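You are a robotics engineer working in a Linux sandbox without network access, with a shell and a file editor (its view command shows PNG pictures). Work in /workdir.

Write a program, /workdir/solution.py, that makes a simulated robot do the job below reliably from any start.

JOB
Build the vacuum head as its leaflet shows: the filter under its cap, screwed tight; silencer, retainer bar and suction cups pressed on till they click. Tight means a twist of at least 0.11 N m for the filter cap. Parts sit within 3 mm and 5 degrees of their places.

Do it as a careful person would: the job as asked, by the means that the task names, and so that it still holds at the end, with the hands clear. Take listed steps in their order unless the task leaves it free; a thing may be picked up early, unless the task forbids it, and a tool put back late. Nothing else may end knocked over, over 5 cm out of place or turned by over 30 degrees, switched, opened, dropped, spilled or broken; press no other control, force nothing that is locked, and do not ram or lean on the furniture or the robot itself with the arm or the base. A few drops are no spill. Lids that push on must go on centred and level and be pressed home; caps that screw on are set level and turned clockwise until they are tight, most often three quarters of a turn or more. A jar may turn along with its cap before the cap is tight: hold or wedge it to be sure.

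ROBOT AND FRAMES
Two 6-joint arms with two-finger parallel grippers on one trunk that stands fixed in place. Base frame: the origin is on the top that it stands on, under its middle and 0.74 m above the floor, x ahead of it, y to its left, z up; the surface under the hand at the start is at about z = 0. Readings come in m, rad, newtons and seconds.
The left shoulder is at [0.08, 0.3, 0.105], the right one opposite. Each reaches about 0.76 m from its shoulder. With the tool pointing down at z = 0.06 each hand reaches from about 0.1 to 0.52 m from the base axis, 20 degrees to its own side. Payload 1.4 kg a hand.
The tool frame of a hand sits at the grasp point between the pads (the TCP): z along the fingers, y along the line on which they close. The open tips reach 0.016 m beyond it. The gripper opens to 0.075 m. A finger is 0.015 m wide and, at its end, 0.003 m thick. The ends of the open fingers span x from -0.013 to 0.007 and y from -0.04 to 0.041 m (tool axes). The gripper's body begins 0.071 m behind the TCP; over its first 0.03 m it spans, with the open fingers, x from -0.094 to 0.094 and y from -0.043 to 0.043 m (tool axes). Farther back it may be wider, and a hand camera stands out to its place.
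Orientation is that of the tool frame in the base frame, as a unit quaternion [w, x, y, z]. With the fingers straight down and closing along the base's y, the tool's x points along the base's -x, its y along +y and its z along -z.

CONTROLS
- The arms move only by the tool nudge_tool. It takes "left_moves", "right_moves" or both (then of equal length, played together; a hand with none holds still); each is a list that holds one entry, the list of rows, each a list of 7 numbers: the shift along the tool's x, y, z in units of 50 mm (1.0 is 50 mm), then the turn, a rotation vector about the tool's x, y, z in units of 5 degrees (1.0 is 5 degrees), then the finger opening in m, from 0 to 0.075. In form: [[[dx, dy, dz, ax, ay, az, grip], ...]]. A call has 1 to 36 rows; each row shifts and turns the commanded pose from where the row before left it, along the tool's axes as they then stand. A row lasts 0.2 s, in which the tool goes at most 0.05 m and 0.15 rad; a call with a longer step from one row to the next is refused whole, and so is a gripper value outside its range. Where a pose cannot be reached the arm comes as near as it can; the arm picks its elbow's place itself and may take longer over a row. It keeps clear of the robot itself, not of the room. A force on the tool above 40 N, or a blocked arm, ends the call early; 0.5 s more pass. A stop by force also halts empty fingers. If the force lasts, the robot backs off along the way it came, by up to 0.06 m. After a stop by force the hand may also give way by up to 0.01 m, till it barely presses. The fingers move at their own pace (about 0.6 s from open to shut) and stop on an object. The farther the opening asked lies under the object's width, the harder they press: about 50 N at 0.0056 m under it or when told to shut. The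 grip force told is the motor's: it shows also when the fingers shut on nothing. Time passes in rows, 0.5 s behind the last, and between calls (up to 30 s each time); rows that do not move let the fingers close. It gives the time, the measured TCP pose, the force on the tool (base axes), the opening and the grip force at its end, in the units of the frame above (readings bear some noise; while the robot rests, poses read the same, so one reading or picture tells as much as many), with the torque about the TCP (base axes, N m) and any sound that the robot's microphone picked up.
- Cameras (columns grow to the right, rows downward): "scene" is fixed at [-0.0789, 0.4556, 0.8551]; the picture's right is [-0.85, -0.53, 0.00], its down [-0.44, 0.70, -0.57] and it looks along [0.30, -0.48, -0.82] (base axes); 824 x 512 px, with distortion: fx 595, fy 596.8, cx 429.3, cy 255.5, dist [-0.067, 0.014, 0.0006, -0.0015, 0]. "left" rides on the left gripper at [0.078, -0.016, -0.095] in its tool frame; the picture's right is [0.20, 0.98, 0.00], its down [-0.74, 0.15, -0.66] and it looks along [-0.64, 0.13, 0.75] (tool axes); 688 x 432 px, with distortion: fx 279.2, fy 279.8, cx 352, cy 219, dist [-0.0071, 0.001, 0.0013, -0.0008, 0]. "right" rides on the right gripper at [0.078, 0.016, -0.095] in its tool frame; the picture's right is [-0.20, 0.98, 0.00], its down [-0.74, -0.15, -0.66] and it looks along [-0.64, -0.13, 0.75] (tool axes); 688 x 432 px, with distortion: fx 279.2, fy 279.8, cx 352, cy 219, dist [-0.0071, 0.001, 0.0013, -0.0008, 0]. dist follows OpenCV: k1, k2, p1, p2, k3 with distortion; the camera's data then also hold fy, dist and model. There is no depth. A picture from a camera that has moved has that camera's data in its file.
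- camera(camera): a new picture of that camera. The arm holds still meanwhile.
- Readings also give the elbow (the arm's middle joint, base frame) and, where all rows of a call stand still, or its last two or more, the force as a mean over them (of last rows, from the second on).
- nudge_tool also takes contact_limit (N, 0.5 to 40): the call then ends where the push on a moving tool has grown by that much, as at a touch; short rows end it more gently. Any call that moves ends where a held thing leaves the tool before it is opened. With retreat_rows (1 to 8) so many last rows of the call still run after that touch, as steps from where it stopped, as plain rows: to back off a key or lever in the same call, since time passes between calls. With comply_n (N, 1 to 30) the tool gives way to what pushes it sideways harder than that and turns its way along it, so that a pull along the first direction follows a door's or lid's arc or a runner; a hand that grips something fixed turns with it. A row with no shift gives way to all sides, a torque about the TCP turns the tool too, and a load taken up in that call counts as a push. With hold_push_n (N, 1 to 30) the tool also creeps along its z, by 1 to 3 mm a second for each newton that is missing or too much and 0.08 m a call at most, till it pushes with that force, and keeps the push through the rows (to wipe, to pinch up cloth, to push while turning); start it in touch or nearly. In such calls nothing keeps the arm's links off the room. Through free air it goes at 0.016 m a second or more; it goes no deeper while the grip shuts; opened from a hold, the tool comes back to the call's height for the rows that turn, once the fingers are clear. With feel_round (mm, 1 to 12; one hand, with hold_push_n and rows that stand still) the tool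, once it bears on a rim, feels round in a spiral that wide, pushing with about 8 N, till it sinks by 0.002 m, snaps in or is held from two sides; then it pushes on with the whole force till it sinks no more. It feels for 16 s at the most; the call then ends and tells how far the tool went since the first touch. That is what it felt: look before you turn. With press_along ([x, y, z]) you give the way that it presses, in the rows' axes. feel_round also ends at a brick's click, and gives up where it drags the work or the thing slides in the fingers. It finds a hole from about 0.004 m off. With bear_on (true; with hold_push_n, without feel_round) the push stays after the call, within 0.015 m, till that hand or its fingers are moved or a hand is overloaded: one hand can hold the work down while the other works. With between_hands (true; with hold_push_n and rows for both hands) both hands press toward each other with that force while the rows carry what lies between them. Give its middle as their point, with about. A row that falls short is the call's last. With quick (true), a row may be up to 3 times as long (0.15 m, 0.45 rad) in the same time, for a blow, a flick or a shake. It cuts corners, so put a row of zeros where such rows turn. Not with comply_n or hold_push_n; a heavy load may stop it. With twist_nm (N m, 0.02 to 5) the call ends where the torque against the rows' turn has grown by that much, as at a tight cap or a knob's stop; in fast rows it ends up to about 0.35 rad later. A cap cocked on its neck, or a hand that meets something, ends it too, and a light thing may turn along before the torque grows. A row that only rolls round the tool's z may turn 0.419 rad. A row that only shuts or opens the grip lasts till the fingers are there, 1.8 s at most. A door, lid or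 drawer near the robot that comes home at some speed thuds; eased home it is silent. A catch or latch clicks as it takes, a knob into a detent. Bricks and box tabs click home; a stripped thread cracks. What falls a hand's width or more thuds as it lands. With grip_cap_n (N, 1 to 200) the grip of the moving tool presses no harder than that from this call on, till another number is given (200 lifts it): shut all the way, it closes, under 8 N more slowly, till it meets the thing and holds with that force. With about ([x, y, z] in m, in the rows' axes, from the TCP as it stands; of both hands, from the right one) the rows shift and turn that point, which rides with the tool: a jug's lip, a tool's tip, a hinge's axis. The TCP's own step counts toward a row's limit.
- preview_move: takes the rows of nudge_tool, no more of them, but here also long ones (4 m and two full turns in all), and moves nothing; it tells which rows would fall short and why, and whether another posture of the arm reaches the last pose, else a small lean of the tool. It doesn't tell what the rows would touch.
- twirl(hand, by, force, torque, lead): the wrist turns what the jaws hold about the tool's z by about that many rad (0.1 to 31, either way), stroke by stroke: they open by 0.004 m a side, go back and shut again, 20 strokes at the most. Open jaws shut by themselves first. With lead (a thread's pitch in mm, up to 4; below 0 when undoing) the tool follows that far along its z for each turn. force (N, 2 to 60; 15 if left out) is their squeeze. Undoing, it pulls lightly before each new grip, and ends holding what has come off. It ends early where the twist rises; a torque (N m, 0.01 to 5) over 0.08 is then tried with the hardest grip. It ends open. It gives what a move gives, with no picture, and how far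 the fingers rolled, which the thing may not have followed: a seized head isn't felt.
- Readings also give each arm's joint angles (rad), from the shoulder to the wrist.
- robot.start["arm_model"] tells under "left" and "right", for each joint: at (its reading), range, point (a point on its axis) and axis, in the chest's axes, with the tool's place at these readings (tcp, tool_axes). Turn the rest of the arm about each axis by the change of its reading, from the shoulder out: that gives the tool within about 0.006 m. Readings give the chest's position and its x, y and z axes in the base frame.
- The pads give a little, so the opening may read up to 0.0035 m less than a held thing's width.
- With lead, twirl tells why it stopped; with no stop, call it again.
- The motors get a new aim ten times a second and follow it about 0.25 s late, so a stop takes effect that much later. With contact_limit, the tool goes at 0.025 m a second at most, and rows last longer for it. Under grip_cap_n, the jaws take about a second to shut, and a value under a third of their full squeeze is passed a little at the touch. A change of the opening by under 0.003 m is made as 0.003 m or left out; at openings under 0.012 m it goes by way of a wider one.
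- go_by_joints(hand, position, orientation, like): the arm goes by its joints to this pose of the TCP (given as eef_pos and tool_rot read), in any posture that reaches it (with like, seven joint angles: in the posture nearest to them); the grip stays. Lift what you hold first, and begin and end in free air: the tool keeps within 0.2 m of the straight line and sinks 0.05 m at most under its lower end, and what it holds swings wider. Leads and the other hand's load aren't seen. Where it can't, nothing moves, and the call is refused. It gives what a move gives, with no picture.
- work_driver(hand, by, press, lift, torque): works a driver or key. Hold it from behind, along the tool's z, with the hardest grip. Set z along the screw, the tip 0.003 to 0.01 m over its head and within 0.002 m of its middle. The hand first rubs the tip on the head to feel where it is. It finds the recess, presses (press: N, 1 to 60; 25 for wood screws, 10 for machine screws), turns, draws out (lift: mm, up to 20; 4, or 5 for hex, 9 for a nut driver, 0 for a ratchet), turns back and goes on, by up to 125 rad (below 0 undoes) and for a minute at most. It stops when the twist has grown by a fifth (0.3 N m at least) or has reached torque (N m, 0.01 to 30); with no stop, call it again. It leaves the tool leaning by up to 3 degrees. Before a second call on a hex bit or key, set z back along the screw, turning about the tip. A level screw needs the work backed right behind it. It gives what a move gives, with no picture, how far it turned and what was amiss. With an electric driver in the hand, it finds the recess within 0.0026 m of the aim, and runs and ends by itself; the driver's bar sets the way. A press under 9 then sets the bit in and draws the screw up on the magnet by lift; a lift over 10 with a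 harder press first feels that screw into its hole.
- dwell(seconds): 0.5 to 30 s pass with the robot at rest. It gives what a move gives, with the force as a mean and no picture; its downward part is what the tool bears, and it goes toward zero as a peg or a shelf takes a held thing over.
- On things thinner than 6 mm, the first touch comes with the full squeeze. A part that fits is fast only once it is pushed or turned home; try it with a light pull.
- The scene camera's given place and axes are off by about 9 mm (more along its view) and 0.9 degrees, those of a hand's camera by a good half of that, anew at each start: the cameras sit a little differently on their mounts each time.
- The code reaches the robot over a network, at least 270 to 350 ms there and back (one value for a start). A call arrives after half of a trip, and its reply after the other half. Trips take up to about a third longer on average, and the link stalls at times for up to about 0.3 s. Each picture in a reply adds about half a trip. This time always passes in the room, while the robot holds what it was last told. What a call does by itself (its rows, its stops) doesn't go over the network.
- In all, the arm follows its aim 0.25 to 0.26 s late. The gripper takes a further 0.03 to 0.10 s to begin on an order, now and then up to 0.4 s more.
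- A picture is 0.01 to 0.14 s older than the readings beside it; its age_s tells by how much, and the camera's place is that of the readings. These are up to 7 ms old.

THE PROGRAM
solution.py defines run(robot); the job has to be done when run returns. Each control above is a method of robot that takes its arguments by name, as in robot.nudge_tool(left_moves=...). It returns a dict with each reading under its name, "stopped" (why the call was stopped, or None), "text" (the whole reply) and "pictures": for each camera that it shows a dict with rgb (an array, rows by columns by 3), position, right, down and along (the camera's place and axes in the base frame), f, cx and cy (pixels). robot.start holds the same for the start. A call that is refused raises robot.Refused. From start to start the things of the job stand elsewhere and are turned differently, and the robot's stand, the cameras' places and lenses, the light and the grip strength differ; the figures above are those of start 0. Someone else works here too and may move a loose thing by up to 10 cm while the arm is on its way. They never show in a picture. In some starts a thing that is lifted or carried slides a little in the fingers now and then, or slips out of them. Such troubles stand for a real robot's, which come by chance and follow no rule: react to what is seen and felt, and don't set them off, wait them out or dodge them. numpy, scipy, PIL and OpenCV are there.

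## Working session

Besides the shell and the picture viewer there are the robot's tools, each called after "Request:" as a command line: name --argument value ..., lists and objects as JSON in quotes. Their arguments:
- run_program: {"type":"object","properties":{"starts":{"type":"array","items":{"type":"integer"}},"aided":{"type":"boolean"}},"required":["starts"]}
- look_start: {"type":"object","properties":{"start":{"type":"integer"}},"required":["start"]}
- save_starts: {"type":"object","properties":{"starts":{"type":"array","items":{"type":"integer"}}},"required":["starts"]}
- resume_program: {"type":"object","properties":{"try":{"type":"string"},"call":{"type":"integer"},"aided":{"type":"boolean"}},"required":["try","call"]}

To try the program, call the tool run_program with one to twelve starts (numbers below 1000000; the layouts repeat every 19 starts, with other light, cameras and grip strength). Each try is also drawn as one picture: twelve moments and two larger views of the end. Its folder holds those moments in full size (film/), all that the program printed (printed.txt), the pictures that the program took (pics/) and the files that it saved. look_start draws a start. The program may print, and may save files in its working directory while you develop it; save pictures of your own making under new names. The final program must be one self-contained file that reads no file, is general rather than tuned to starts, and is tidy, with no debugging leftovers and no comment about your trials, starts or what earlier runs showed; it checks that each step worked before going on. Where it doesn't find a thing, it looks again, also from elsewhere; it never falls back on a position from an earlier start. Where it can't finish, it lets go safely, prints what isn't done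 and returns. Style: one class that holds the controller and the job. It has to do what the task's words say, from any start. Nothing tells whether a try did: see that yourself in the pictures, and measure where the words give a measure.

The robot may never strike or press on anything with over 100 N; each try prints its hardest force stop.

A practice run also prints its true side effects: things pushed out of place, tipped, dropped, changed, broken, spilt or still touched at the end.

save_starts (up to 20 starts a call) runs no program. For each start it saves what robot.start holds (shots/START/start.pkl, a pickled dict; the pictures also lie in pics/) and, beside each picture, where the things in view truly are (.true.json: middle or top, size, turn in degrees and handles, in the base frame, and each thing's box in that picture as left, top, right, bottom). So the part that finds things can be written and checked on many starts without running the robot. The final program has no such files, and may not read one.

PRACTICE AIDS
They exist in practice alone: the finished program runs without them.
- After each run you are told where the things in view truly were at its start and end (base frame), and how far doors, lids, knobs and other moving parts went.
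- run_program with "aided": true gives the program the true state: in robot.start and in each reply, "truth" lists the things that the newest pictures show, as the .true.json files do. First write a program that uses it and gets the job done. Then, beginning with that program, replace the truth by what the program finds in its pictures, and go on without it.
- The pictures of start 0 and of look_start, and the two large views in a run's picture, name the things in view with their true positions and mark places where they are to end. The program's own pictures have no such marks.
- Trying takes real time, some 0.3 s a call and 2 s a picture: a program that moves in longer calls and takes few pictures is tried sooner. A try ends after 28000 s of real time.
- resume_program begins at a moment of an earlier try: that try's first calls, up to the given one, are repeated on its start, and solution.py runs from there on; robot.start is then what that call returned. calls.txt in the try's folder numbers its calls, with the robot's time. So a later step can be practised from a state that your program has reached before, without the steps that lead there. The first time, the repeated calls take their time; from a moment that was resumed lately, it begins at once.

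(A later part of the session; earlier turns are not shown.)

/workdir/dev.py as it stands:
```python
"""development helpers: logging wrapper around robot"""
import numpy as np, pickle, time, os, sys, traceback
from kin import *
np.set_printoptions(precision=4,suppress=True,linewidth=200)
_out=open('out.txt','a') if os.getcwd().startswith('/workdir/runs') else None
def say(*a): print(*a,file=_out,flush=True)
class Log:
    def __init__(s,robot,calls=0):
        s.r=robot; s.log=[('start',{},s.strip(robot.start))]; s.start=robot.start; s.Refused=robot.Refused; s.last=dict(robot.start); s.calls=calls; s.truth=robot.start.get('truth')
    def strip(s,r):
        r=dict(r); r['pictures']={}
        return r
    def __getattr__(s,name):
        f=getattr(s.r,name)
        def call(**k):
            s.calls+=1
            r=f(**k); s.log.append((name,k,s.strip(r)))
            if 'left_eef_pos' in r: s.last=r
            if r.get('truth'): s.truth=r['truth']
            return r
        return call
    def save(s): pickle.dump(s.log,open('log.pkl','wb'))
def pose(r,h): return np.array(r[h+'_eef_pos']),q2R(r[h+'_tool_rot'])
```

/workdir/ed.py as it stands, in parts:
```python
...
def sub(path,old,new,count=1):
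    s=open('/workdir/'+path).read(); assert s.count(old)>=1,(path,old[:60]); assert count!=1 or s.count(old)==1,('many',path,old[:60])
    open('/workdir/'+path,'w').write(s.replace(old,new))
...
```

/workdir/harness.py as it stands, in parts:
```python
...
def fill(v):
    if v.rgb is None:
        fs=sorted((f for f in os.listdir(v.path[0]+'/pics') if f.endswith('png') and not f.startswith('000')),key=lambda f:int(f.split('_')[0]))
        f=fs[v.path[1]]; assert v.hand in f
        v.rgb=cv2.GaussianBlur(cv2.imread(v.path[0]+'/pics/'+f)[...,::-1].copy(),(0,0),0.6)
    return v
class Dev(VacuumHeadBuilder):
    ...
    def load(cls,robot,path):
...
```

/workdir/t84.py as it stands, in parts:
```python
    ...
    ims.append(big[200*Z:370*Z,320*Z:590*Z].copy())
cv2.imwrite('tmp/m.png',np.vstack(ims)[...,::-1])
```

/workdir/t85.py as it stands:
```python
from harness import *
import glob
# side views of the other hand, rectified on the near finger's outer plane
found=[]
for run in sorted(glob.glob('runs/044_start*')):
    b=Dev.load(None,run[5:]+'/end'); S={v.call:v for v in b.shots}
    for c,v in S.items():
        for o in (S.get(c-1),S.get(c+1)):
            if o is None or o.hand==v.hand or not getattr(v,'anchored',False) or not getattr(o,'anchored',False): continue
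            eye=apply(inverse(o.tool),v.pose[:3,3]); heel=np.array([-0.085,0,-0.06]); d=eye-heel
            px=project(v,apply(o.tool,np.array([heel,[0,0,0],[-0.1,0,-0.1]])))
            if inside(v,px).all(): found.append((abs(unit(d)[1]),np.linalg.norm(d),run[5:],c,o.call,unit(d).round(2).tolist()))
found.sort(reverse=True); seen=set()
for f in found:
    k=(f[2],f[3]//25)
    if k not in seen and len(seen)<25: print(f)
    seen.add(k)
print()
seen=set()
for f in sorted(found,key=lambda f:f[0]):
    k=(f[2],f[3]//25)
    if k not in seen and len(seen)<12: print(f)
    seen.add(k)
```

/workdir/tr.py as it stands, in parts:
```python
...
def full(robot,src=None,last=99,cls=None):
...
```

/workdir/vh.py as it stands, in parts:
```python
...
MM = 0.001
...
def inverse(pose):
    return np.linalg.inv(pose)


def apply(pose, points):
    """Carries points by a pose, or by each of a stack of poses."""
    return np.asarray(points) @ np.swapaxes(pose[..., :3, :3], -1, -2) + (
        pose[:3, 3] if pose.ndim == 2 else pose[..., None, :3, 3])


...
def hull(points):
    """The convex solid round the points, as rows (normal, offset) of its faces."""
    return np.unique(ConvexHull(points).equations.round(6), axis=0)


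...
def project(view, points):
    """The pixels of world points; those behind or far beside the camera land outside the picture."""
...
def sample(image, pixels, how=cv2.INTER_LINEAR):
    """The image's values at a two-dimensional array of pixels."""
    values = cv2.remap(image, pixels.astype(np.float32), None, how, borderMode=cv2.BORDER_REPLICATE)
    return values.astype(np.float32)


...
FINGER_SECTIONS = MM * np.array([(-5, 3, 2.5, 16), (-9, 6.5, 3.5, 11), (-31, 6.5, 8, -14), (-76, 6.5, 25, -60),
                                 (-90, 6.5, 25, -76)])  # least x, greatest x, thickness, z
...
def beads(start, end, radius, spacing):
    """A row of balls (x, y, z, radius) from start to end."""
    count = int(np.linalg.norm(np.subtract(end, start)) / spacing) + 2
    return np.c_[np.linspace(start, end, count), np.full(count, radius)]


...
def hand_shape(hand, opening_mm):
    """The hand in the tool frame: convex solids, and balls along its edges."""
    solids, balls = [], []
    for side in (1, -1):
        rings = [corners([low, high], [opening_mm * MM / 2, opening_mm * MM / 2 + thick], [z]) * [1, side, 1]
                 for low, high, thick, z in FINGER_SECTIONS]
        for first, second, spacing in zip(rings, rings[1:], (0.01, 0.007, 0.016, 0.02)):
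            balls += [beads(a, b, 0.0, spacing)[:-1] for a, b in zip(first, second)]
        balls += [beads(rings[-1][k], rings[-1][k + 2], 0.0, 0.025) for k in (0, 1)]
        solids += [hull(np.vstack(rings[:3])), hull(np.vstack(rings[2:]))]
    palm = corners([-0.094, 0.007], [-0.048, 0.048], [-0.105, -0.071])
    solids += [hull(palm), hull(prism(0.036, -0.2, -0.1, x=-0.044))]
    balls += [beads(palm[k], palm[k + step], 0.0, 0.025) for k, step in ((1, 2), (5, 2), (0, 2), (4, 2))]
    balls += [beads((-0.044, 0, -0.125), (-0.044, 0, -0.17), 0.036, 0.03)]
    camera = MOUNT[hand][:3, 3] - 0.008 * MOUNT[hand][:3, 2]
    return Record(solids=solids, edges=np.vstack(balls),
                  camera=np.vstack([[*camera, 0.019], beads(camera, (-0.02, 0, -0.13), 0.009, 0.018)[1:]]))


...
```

```bash
cd /workdir && export OMP_NUM_THREADS=1 OPENBLAS_NUM_THREADS=1; sed -i 's/if inside(v,px).all():/if ((px>3)\&(px<[684,428])).all():/' t85.py; python3 t85.py
```

```text
(np.float64(0.9908958128147797), np.float64(0.252467830784604), '044_start279', 904, 903, [-0.01, 0.99, 0.13])
(np.float64(0.9776568175126463), np.float64(0.278547251190106), '044_start279', 1290, 1289, [-0.19, 0.98, -0.09])
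(np.float64(0.9745651037386205), np.float64(0.2564732358625497), '044_start280', 764, 763, [0.05, 0.97, 0.22])
(np.float64(0.9739195074823509), np.float64(0.25743985780575246), '044_start280', 789, 790, [0.04, 0.97, 0.22])
(np.float64(0.9735026957004765), np.float64(0.2181088349231749), '044_start283', 318, 317, [0.23, 0.97, 0.01])
(np.float64(0.9676345652482397), np.float64(0.2372650499746773), '044_start280', 373, 372, [0.21, -0.97, 0.13])
(np.float64(0.9602673071109916), np.float64(0.23957201578384366), '044_start280', 391, 390, [0.17, -0.96, 0.22])
(np.float64(0.9442102166953382), np.float64(0.24619259888283132), '044_start279', 1093, 1092, [0.22, 0.94, 0.24])
(np.float64(0.9404487698611717), np.float64(0.27686036377633555), '044_start283', 584, 583, [0.12, 0.94, 0.32])
(np.float64(0.9255279227449879), np.float64(0.2691347779946951), '044_start267', 406, 405, [0.27, 0.93, 0.26])
(np.float64(0.921795262581003), np.float64(0.2348172711570085), '044_start284', 727, 726, [-0.16, 0.92, 0.35])
(np.float64(0.917225737358213), np.float64(0.2505251870386323), '044_start279', 1115, 1116, [0.21, 0.92, 0.34])
(np.float64(0.916855406680808), np.float64(0.25056396575542145), '044_start267', 329, 328, [-0.07, -0.92, 0.39])
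(np.float64(0.9165242203145854), np.float64(0.24953060430509238), '044_start282', 665, 664, [0.12, -0.92, 0.38])
(np.float64(0.9120991934600414), np.float64(0.2724975652000043), '044_start276', 686, 685, [0.37, 0.91, 0.18])
(np.float64(0.9115950141446245), np.float64(0.2624717102191902), '044_start280', 921, 920, [0.25, 0.91, 0.33])
(np.float64(0.9094582199770375), np.float64(0.28454882882066723), '044_start283', 607, 606, [0.13, 0.91, 0.4])
(np.float64(0.9080544414339347), np.float64(0.25331541665582663), '044_start267', 323, 322, [-0.06, -0.91, 0.41])
(np.float64(0.905517455747383), np.float64(0.2371304009881637), '044_start277', 423, 424, [0.37, 0.91, 0.21])
(np.float64(0.9054042180986953), np.float64(0.2735630548875645), '044_start277', 444, 445, [0.39, 0.91, 0.17])
(np.float64(0.8989763995736254), np.float64(0.18925068291349303), '044_start277', 549, 550, [0.0, 0.9, 0.44])
(np.float64(0.8982023234938288), np.float64(0.18420373250055855), '044_start277', 520, 521, [-0.03, 0.9, 0.44])
(np.float64(0.8938094052287905), np.float64(0.24048240572273333), '044_start284', 814, 813, [0.05, -0.89, 0.45])
(np.float64(0.8935426380903034), np.float64(0.2770438695840472), '044_start276', 712, 713, [0.35, 0.89, 0.29])
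(np.float64(0.8886426552723451), np.float64(0.23378981352735767), '044_start280', 414, 413, [0.29, 0.89, 0.35])

(np.float64(0.2733595167235974), np.float64(0.2968523451164392), '044_start283', 317, 318, [0.75, -0.27, 0.61])
(np.float64(0.30622219811267054), np.float64(0.3301443932616339), '044_start283', 337, 336, [0.78, -0.31, 0.54])
(np.float64(0.3587557256149336), np.float64(0.26800518125180534), '044_start278', 237, 236, [-0.01, -0.36, 0.93])
(np.float64(0.4005329034733477), np.float64(0.2344847604200633), '044_start281', 756, 757, [-0.34, -0.4, 0.85])
(np.float64(0.4494089637195155), np.float64(0.22366925588032546), '044_start284', 804, 805, [-0.01, 0.45, 0.89])
(np.float64(0.45499022658771104), np.float64(0.26921243418040663), '044_start277', 569, 570, [0.58, -0.45, 0.67])
(np.float64(0.46237463873056206), np.float64(0.2656133666569842), '044_start283', 632, 633, [0.83, -0.46, 0.31])
(np.float64(0.46502592195754255), np.float64(0.24137324859566447), '044_start284', 828, 829, [0.0, 0.47, 0.89])
(np.float64(0.4725366110381588), np.float64(0.23576784164309492), '044_start281', 747, 748, [-0.41, -0.47, 0.78])
(np.float64(0.4814334541731692), np.float64(0.2460777839145625), '044_start281', 788, 789, [-0.4, -0.48, 0.78])
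(np.float64(0.497485793502155), np.float64(0.29171123624235396), '044_start277', 586, 585, [0.6, -0.5, 0.63])
(np.float64(0.5125532826385961), np.float64(0.2508090540809411), '044_start281', 642, 643, [-0.11, 0.51, 0.85])
```

```bash
cd /workdir && export OMP_NUM_THREADS=1 OPENBLAS_NUM_THREADS=1; cat > t86.py <<'E'
from harness import *
ims=[]
for run,c,o in [('044_start279',904,903),('044_start279',329,328),('044_start283',318,317),('044_start280',373,372),('044_start280',764,763),('044_start277',549,550)]:
    b=Dev.load(None,run+'/end'); S={v.call:v for v in b.shots}; v=S[c]; fill(v); O=S[o]
    eye=apply(inverse(O.tool),v.pose[:3,3]); sg=np.sign(eye[1])
    w=O.opening if hasattr(O,'opening') else 0.015
    xs=np.arange(-0.125,0.03,0.00025); zs=np.arange(-0.125,0.03,0.00025)
    X,Z=np.meshgrid(xs,zs); y=sg*(w/2+0.02)
    P=np.dstack([X,np.full(X.shape,y),Z]); im=sample(v.rgb,project(v,apply(O.tool,P.reshape(-1,3)).reshape(P.shape)),cv2.INTER_CUBIC)
    im=np.ascontiguousarray(np.clip(255*(np.clip(im,0,255)/255.)**0.5,0,255).astype(np.uint8))
    px=lambda x,z:(int((x-xs[0])/0.00025),int((z-zs[0])/0.00025))
    for g in np.arange(-0.12,0.03,0.01):
        for h in np.arange(-0.12,0.03,0.01): cv2.circle(im,px(g,h),1 if (round(g*100)%5 or round(h*100)%5) else 3,(255,255,0),-1)
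    pts=[px(lo,z) for lo,hi,t,z in FINGER_SECTIONS]+[px(hi,z) for lo,hi,t,z in FINGER_SECTIONS[::-1]]
    cv2.polylines(im,[np.array(pts)],True,(255,0,0),1); cv2.rectangle(im,px(-0.094,-0.105),px(0.007,-0.071),(0,255,0),1)
    cv2.putText(im,'%s %d w%.0f eye %s'%(run,c,w*1000,(eye*1000).round()),(5,15),0,0.5,(255,0,0)); ims.append(im)
cv2.imwrite('tmp/m.png',np.vstack([np.hstack(ims[:3]),np.hstack(ims[3:])])[...,::-1])
print([k for k in vars(O)])
E
python3 t86.py
```

```text
['rgb', 'pose', 'focal', 'centre', 'dist', 'blockers', 'hand', 'opening', 'joints', 'other', 'fix', 'anchored', 'tool', 'hands', 'truth', 'call', 'path']
```

View /workdir/tmp/m.png

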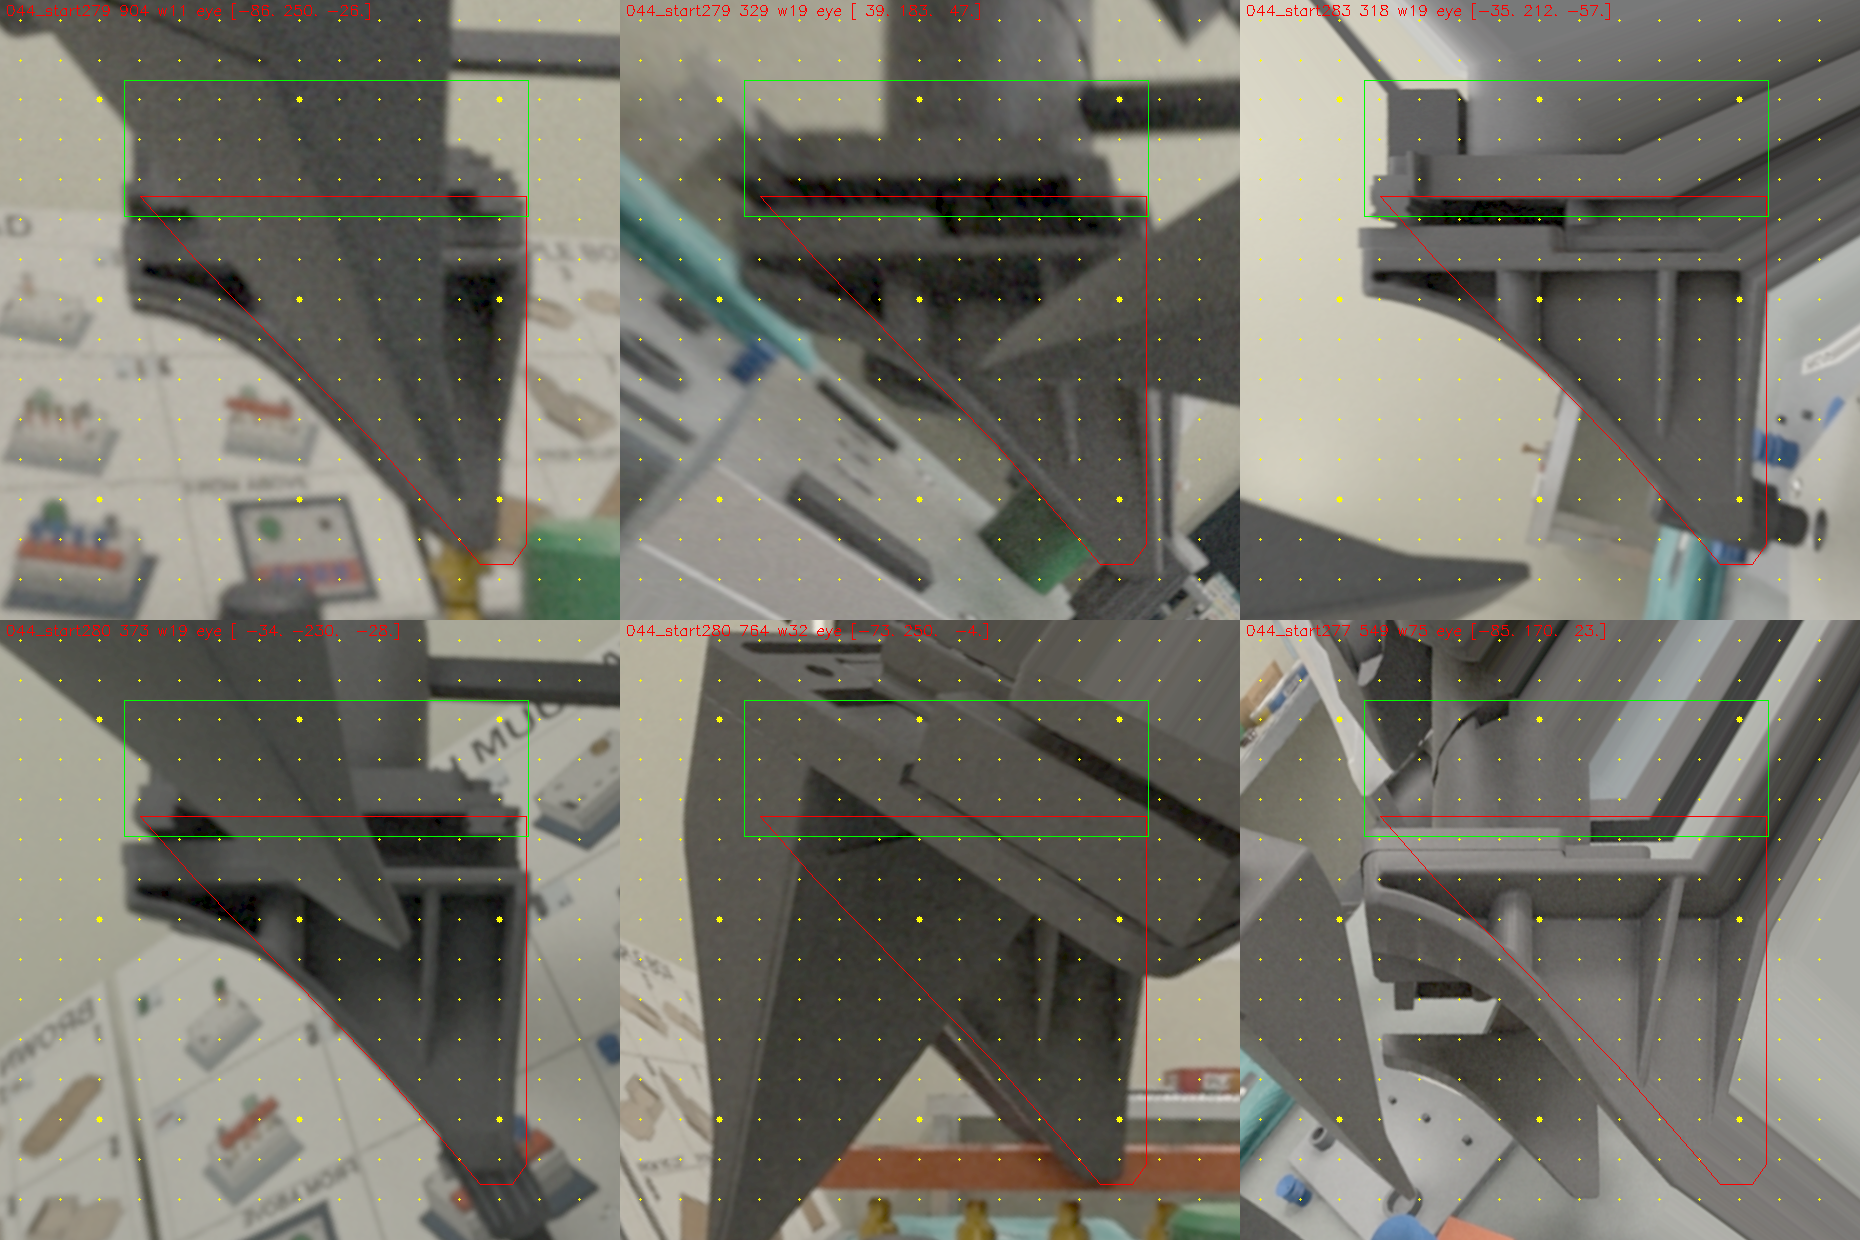

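```bash
cd /workdir && grep -n "solids\[\|FINGER_SECTIONS\|\.solids" src/*.py | cut -c1-190; sed -n 110,140p src/a_geom.py; cat t27.py; cat ed.py
```

```text
src/c_hand.py:11:FINGER_SECTIONS = MM * np.array([(-5, 3, 2.5, 16), (-9, 6.5, 3.5, 11), (-31, 6.5, 8, -14), (-76, 6.5, 25, -60),
src/c_hand.py:39:                 for low, high, thick, z in FINGER_SECTIONS]
src/c_hand.py:83:        fingers.append(solid_gap(edges, fixed.solids[:4]))
src/c_hand.py:84:        bodies += [solid_gap(edges, fixed.solids[4:]), solid_gap(move_balls(carry, moved.camera), fixed.solids)]
src/e_parts.py:25:        solids = hand_shape("left", round(width / MM)).solids
src/e_parts.py:27:        overlap = np.mean(distance_to(solids[0], line) < 0) * np.linalg.norm(np.subtract(end, start))
src/f_find.py:201:            share = carved(share, [placed(fit.pose, solid) for solid in kind.solids], 0.002)
src/m_ctrl.py:127:            solids += [placed(board.pose, solid) for solid in board.kind.solids]
src/m_ctrl.py:141:            found = [solid_gap(np.concatenate([edges, balls, links], 1), bench.solids), ball_gap(balls, bench.balls),
src/m_ctrl.py:142:                     solid_gap(move_balls(inverse(chunk), bench.balls), shape.solids)]
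src/m_ctrl.py:145:                          solid_gap(move_balls(inverse(chunk), other), shape.solids) - 0.012]
src/m_ctrl.py:311:                      for solid in hand_shape(view.hand, round(view.opening / MM)).solids[:5]]
src/m_ctrl.py:313:                       for solid in hand_shape(other, round(view.other[1] / MM)).solids]
src/m_ctrl.py:318:                for solid in part.kind.solids]
src/m_ctrl.py:322:        boards = [placed(board.pose, solid) for board in self.boards for solid in board.kind.solids]
src/o_map.py:13:        solids += [placed(board.pose, solid) for board in self.boards for solid in (*board.kind.solids, LABEL)]
src/o_map.py:41:        floors = [bench.solids[0], *[placed(board.pose, SLAB) for board in self.boards]]
src/o_map.py:42:        support = min(solid_gap(balls, bench.solids), ball_gap(balls, bench.balls))
src/q_align.py:43:        fingers = hand_shape(hand, round(self.opening(hand) / MM)).solids[:5]
src/q_align.py:49:        hands = [placed(self.tool(other), solid) for solid in hand_shape(other, round(self.opening(other) / MM)).solids]
src/r_carry.py:86:        room = np.minimum(solid_gap(points, bench.solids[1:]), ball_gap(points, bench.balls)) - part.kind.radius


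def hull(points):
    """The convex solid round the points, as rows (normal, offset) of its faces."""
    return np.unique(ConvexHull(points).equations.round(6), axis=0)


def corners(xs, ys, zs):
    return np.array(list(product(xs, ys, zs)), float)


def prism(radius, low, high, x=0.0, y=0.0):
    """The corners of an upright many-sided prism round a cylinder."""
    angles = np.arange(10) * np.pi / 5
    ring = radius / np.cos(np.pi / 10) * np.c_[np.cos(angles), np.sin(angles)] + [x, y]
    return np.array([[*point, z] for point in ring for z in (low, high)])


def placed(pose, solid):
    return solid @ inverse(pose)


def distance_to(solid, points):
    """A lower bound of the points' distances from a solid; below zero inside it."""
    return (points @ solid[:, :3].T + solid[:, 3]).max(-1)


def hidden(points, eye, solids):
    """Which points have one of the solids between them and the eye."""
    covered = np.zeros(len(points), bool)
    for solid in solids:
from sv import *
import time
for k in eval(sys.argv[1]):
    b=Dev.load(None,'../tmp/map%d'%k); t0=time.process_time(); out=[]
    for i,st in enumerate(STEPS):
        parts=[p for p in b.parts if p.kind is st.kind and not p.mounted]
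        ch=b.choose_pick(parts,st)
        if ch is None:
            part=parts[0]
            out.append('%s:NONE(pick %s seat %s)'%(st.kind.name,[int(np.isfinite(b.grasp_scores(h,part,part.pose,0.03,PICK_ROOM)[1]).sum()) for h in SIDE],''))
        else:
            part,hand,g,w,_=ch; s='%s %s%d'%(hand[0],'E' if abs(g[2,1])>.5 else 't',np.degrees(angle_between(g[:3,2],-UP)))
            part.hand,part.pose,part.width=hand,inverse(g),w; b.held[hand]=part
            for n in range(3):
                b.reading[part.hand+'_gripper_width']=part.width
                if np.isfinite(b.seating_scores(part.hand,part,st,b.present_grasp(part))[1].max()): break
                c=next(b.handover_choices(part,st),None)
                if c is None: s+=' NOHO'; break
                b.held[part.hand]=None; part.hand=OTHER[part.hand]; part.pose=inverse(c[1]); part.width=c[2]; b.held[part.hand]=part; s+='>t%d'%np.degrees(angle_between(c[1][:3,2],-UP))
            else: s+=' LOOP'
            b.held[part.hand]=None; out.append(st.kind.name[-4:]+':'+s)
            for h in SIDE: b.reading[h+'_gripper_width']=0.075
        part.hand=None; part.mounted=True; part.pose=st.seat
    print(k,'%.0fs'%(time.process_time()-t0),' | '.join(out),flush=True)
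"""helper for edits"""
def sub(path,old,new,count=1):
    s=open('/workdir/'+path).read(); assert s.count(old)>=1,(path,old[:60]); assert count!=1 or s.count(old)==1,('many',path,old[:60])
    open('/workdir/'+path,'w').write(s.replace(old,new))
def span(path,start,end,new):
    s=open('/workdir/'+path).read(); i=s.index(start); j=s.index(end,i+1) if end else len(s)
    open('/workdir/'+path,'w').write(s[:i]+new+s[j:])
```

```bash
cd /workdir && export OMP_NUM_THREADS=1 OPENBLAS_NUM_THREADS=1; (python3 t27.py "range(19)" > tmp/plan_old.txt 2>&1 &) ; sleep 12
cat > tmp/e74.py <<'E'
from ed import *
sub('src/c_hand.py','''FINGER_SECTIONS = MM * np.array([(-5, 3, 2.5, 16), (-9, 6.5, 3.5, 11), (-31, 6.5, 8, -14), (-76, 6.5, 25, -60),
                                 (-90, 6.5, 25, -76)])  # least x, greatest x, thickness, z''',
'''FINGER_SECTIONS = MM * np.array([(-5, 3, 2.5, 16), (-9, 6.5, 3.5, 11), (-31, 6.5, 8, -14), (-56, 6.5, 17.5, -39),
                                 (-94, 6.5, 25, -52), (-94, 6.5, 25, -76)])  # least x, greatest x, thickness, z''')
sub('src/c_hand.py','''(0.01, 0.007, 0.016, 0.02)):''','''(0.01, 0.007, 0.014, 0.016, 0.03)):''')
sub('src/c_hand.py','''        balls += [beads(rings[-1][k], rings[-1][k + 2], 0.0, 0.025) for k in (0, 1)]
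        solids += [hull(np.vstack(rings[:3])), hull(np.vstack(rings[2:]))]
''','''        balls += [beads(rings[-1][1], rings[-1][3], 0.0, 0.025), beads(*rings[-2][:2], 0.0, 0.009)[1:-1]]
        solids += [hull(np.vstack(piece)) for piece in (rings[:3], rings[2:4], rings[3:])]
''')
sub('src/c_hand.py','''    """The hand in the tool frame: convex solids, and balls along its edges."""''','''    """The hand in the tool frame: convex solids (three for each finger, palm, wrist), and balls along its edges."""''')
sub('src/c_hand.py','fixed.solids[:4]','fixed.solids[:6]')
sub('src/c_hand.py','fixed.solids[4:]','fixed.solids[6:]')
sub('src/m_ctrl.py','.solids[:5]]','.solids[:-1]]')
sub('src/q_align.py','.solids[:5]','.solids[:-1]')
E
PYTHONPATH=. python3 tmp/e74.py && python3 build.py && awk 'length>120' vh.py; python3 - <<'E'
import vh
s=vh.hand_shape('left',18); print(len(s.edges),[len(x) for x in s.solids]); print([(k.name,len(k.grasps.poses)) for k in (vh.FILTER,vh.CAP,vh.SILENCER,vh.STEM,vh.BAR,vh.CUP)])
import importlib.util
sp=importlib.util.spec_from_file_location('o','tmp/final_041.py'); o=importlib.util.module_from_spec(sp); sp.loader.exec_module(o)
s=o.hand_shape('left',18); print(len(s.edges),[len(x) for x in s.solids]); print([(k.name,len(k.grasps.poses)) for k in (o.FILTER,o.CAP,o.SILENCER,o.STEM,o.BAR,o.CUP)])
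E
python3 t83.py | grep clearance | head -5; python3 t27.py "range(19)" > tmp/plan_new.txt 2>&1; cat tmp/plan_old.txt; echo; cat tmp/plan_new.txt
```

```text
127 [9, 6, 8, 9, 6, 8, 6, 12]
[('filter', 388), ('filter cap', 438), ('silencer', 388), ('stem', 195), ('retainer bar', 185), ('suction cup', 221)]
133 [9, 8, 9, 8, 6, 12]
[('filter', 388), ('filter cap', 438), ('silencer', 388), ('stem', 195), ('retainer bar', 185), ('suction cup', 221)]
    clearance [-1.2] edge -1.221066694957057 [-94.  -25.7 -52.    0. ] [-57.8 -31.5  68.3]
    clearance [-1.2] edge -1.1644114567692236 [-94. -34. -52.   0.] [-63.8 -25.5  68.3]
    clearance [-2.1] edge -2.0684937808417985 [-94.  -25.7 -52.    0. ] [-59.2 -32.8  67.4]
    clearance [-3.6] edge -3.6271434247177465 [-94.  -25.7 -52.    0. ] [-60.8 -33.   65.9]
    clearance [-3.9] edge -3.856731531080071 [-94.  -25.7 -52.    0. ] [-61.6 -33.5  65.6]
0 20s lter:l t0 |  cap:r t44 | ncer:r t59 | stem:l t0 | stem:l t0 | stem:l t15 | stem:r t15 |  bar:l t15 |  cup:r t15 |  cup:r t15 |  cup:r t15 |  cup:l t15
1 21s lter:l t15 |  cap:r t75 | ncer:r t89>t14 | stem:l t15 | stem:l t15 | stem:l t90>t29 | stem:l t90>t29 |  bar:l t14 |  cup:l t15 |  cup:r t29 |  cup:r t29 |  cup:r t29
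2 24s lter:r t14 |  cap:l t44 | ncer:r t75 | stem:l t15 | stem:l t0 | stem:l t0 | stem:l t105>t15 |  bar:l t15 |  cup:l t15 |  cup:r t29 |  cup:r t29 |  cup:r t165>t14
3 22s lter:r t15 |  cap:r t44 | ncer:l t59 | stem:l t0 | stem:l t0 | stem:l t0 | stem:l t90>t29 |  bar:l t15 |  cup:l t15 |  cup:l t15 |  cup:l t15 |  cup:l t29
4 22s lter:r t14 |  cap:l t44 | ncer:l t104>t15 | stem:l t15 | stem:l t15 | stem:l t15 | stem:l t15 |  bar:l t15 |  cup:r t15 |  cup:l t15 |  cup:l t29 |  cup:r t29
5 24s lter:l t0 |  cap:r t89>t0 | ncer:r E90>t44 | stem:l t0 | stem:l t0 | stem:l t0 | stem:l t59 |  bar:l t15 |  cup:l t15 |  cup:l t15 |  cup:l t15 |  cup:l t15
6 19s lter:r t15 |  cap:r t75 | ncer:l t44 | stem:l t15 | stem:l t15 | stem:l t15 | stem:l t15 |  bar:l t15 |  cup:r t15 |  cup:r t15 |  cup:r t15 |  cup:r t15
7 26s lter:r t14 |  cap:r t180>t15 | ncer:r E90>t44 | stem:l t15 | stem:r t0 | stem:l t15 | stem:l t15 |  bar:l t15 |  cup:r t15 |  cup:r t15 |  cup:r t15 |  cup:r t15
8 23s lter:r t59 |  cap:r t165>t15 | ncer:r t105>t29 | stem:l t14 | stem:l t15 | stem:l t14 | stem:l t15 |  bar:l t15 |  cup:r t15 |  cup:r t14 |  cup:r t14 |  cup:r t14
9 22s lter:r t15 |  cap:r t44 | ncer:r E90>t44 | stem:l t15 | stem:l t14 | stem:l t15 | stem:l t15 |  bar:l t15 |  cup:r t29 |  cup:r t29 |  cup:r t75 |  cup:r t165>t15
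10 30s lter:r t15 |  cap:r t75 | ncer:r t89>t14 | stem:l t15 | stem:l t59 | stem:l t105>t15 | stem:l t105>t150>t15 |  bar:l t15 |  cup:r t15 |  cup:l t15 |  cup:r t15 |  cup:r t165>t29
11 19s lter:r t15 |  cap:l t14 | ncer:r t104>t14 | stem:l t0 | stem:l t15 | stem:l t15 | stem:l t59 |  bar:l t14 |  cup:l t15 |  cup:r t29 |  cup:l t29 |  cup:r t29
12 18s lter:r t0 |  cap:r t59 | ncer:r t59 | stem:l t15 | stem:l t15 | stem:l t59 | stem:l t90>t14 |  bar:l t14 |  cup:r t15 |  cup:r t15 |  cup:r t15 |  cup:r t29
13 25s lter:r t0 |  cap:l t105>t15 | ncer:r t44 | stem:r t0 | stem:l t14 | stem:l t0 | stem:l t14 |  bar:l t15 |  cup:r t14 |  cup:r t15 |  cup:r t15 |  cup:r t15
14 20s lter:r t15 |  cap:r t44 | ncer:r t104>t15 | stem:r t15 | stem:l t29 | stem:l t29 | stem:l t29 |  bar:l t29 |  cup:r t15 |  cup:r t15 |  cup:r t15 |  cup:r t15
15 26s lter:l t0 |  cap:l t44 | ncer:r t14 | stem:l t0 | stem:l t0 | stem:l t0 | stem:l t0 |  bar:l t29 |  cup:l t14 |  cup:l t15 |  cup:l t14 |  cup:r t180>t15
16 18s lter:r t29 |  cap:r t44 | ncer:l t44 | stem:l t14 | stem:l t15 | stem:l t15 | stem:l t14 |  bar:l t14 |  cup:l t15 |  cup:l t14 |  cup:r t29 |  cup:r t15
17 20s lter:r t15 |  cap:r t59 | ncer:r t75 | stem:l t14 | stem:l t0 | stem:l t0 | stem:l t0 |  bar:l t14 |  cup:l t15 |  cup:l t14 |  cup:r t15 |  cup:r t15
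18 28s lter:l t89>t29 |  cap:r E90>t29 | ncer:r t59 | stem:l t0 | stem:l t0 | stem:l t0 | stem:r t89>t0 |  bar:l t14 |  cup:r t15 |  cup:l t15 |  cup:l t29 |  cup:r t15

0 23s lter:l t0 |  cap:r t44 | ncer:r t59 | stem:l t0 | stem:l t0 | stem:l t15 | stem:r t15 |  bar:l t15 |  cup:r t15 |  cup:r t15 |  cup:r t15 |  cup:l t15
1 26s lter:l t15 |  cap:r t75 | ncer:r t89>t15 | stem:l t15 | stem:l t15 | stem:l t90>t29 | stem:l t90>t29 |  bar:l t14 |  cup:l t15 |  cup:r t29 |  cup:r t29 |  cup:r t29
2 29s lter:r t14 |  cap:l t44 | ncer:r t75 | stem:l t15 | stem:l t0 | stem:l t0 | stem:l t105>t15 |  bar:l t15 |  cup:l t15 |  cup:r t29 |  cup:r t29 |  cup:r t165>t14
3 24s lter:r t15 |  cap:r t44 | ncer:l t59 | stem:l t0 | stem:l t0 | stem:l t0 | stem:l t90>t29 |  bar:l t15 |  cup:l t15 |  cup:l t15 |  cup:l t15 |  cup:l t29
4 26s lter:r t14 |  cap:l t44 | ncer:l t104>t15 | stem:l t15 | stem:l t15 | stem:l t15 | stem:l t15 |  bar:l t15 |  cup:r t15 |  cup:l t15 |  cup:l t29 |  cup:r t29
5 29s lter:l t0 |  cap:r t89>t0 | ncer:r E90>t44 | stem:l t0 | stem:l t0 | stem:l t0 | stem:l t59 |  bar:l t15 |  cup:l t15 |  cup:l t15 |  cup:l t15 |  cup:l t15
6 21s lter:r t15 |  cap:r t75 | ncer:l t44 | stem:l t15 | stem:l t15 | stem:l t15 | stem:l t15 |  bar:l t15 |  cup:r t15 |  cup:r t15 |  cup:r t15 |  cup:r t15
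7 32s lter:r t14 |  cap:r t180>t15 | ncer:r E90>t29 | stem:l t15 | stem:r t0 | stem:l t15 | stem:l t15 |  bar:l t15 |  cup:r t15 |  cup:r t15 |  cup:r t15 |  cup:r t15
8 29s lter:r t59 |  cap:r t165>t15 | ncer:r t119>t29 | stem:l t14 | stem:l t15 | stem:l t14 | stem:l t15 |  bar:l t15 |  cup:r t15 |  cup:r t14 |  cup:r t14 |  cup:r t14
9 26s lter:r t15 |  cap:r t44 | ncer:r E90>t44 | stem:l t15 | stem:l t14 | stem:l t15 | stem:l t15 |  bar:l t15 |  cup:r t29 |  cup:r t29 |  cup:r t75 |  cup:r t165>t15
10 36s lter:r t15 |  cap:r t75 | ncer:r t89>t15 | stem:l t15 | stem:l t59 | stem:l t105>t14 | stem:l t105>t150>t15 |  bar:l t15 |  cup:r t15 |  cup:l t15 |  cup:r t15 |  cup:r t165>t29
11 24s lter:r t15 |  cap:l t14 | ncer:r t104>t15 | stem:l t0 | stem:l t15 | stem:l t15 | stem:l t59 |  bar:l t14 |  cup:l t15 |  cup:r t29 |  cup:l t29 |  cup:r t29
12 23s lter:r t0 |  cap:r t59 | ncer:r t59 | stem:l t15 | stem:l t15 | stem:l t59 | stem:l t104>t0 |  bar:l t14 |  cup:r t15 |  cup:r t15 |  cup:r t15 |  cup:r t29
13 29s lter:r t0 |  cap:l t105>t14 | ncer:r t44 | stem:r t0 | stem:l t14 | stem:l t0 | stem:l t14 |  bar:l t15 |  cup:r t14 |  cup:r t15 |  cup:r t15 |  cup:r t15
14 25s lter:r t15 |  cap:r t44 | ncer:r t104>t15 | stem:r t15 | stem:l t29 | stem:l t29 | stem:l t29 |  bar:l t29 |  cup:r t15 |  cup:r t15 |  cup:r t15 |  cup:r t15
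15 29s lter:l t0 |  cap:l t44 | ncer:r t14 | stem:l t0 | stem:l t0 | stem:l t0 | stem:l t0 |  bar:l t29 |  cup:l t14 |  cup:l t15 |  cup:l t14 |  cup:r t180>t15
16 21s lter:r t29 |  cap:r t44 | ncer:l t44 | stem:l t14 | stem:l t15 | stem:l t15 | stem:l t14 |  bar:l t14 |  cup:l t15 |  cup:l t14 |  cup:r t29 |  cup:r t15
17 23s lter:r t15 |  cap:r t59 | ncer:r t75 | stem:l t14 | stem:l t0 | stem:l t0 | stem:l t0 |  bar:l t14 |  cup:l t15 |  cup:l t14 |  cup:r t15 |  cup:r t15
18 34s lter:l t89>t29 |  cap:r E90>t29 | ncer:r t59 | stem:l t0 | stem:l t0 | stem:l t0 | stem:l t105>t15 |  bar:l t14 |  cup:r t15 |  cup:r t14 |  cup:l t0 |  cup:r t15
```

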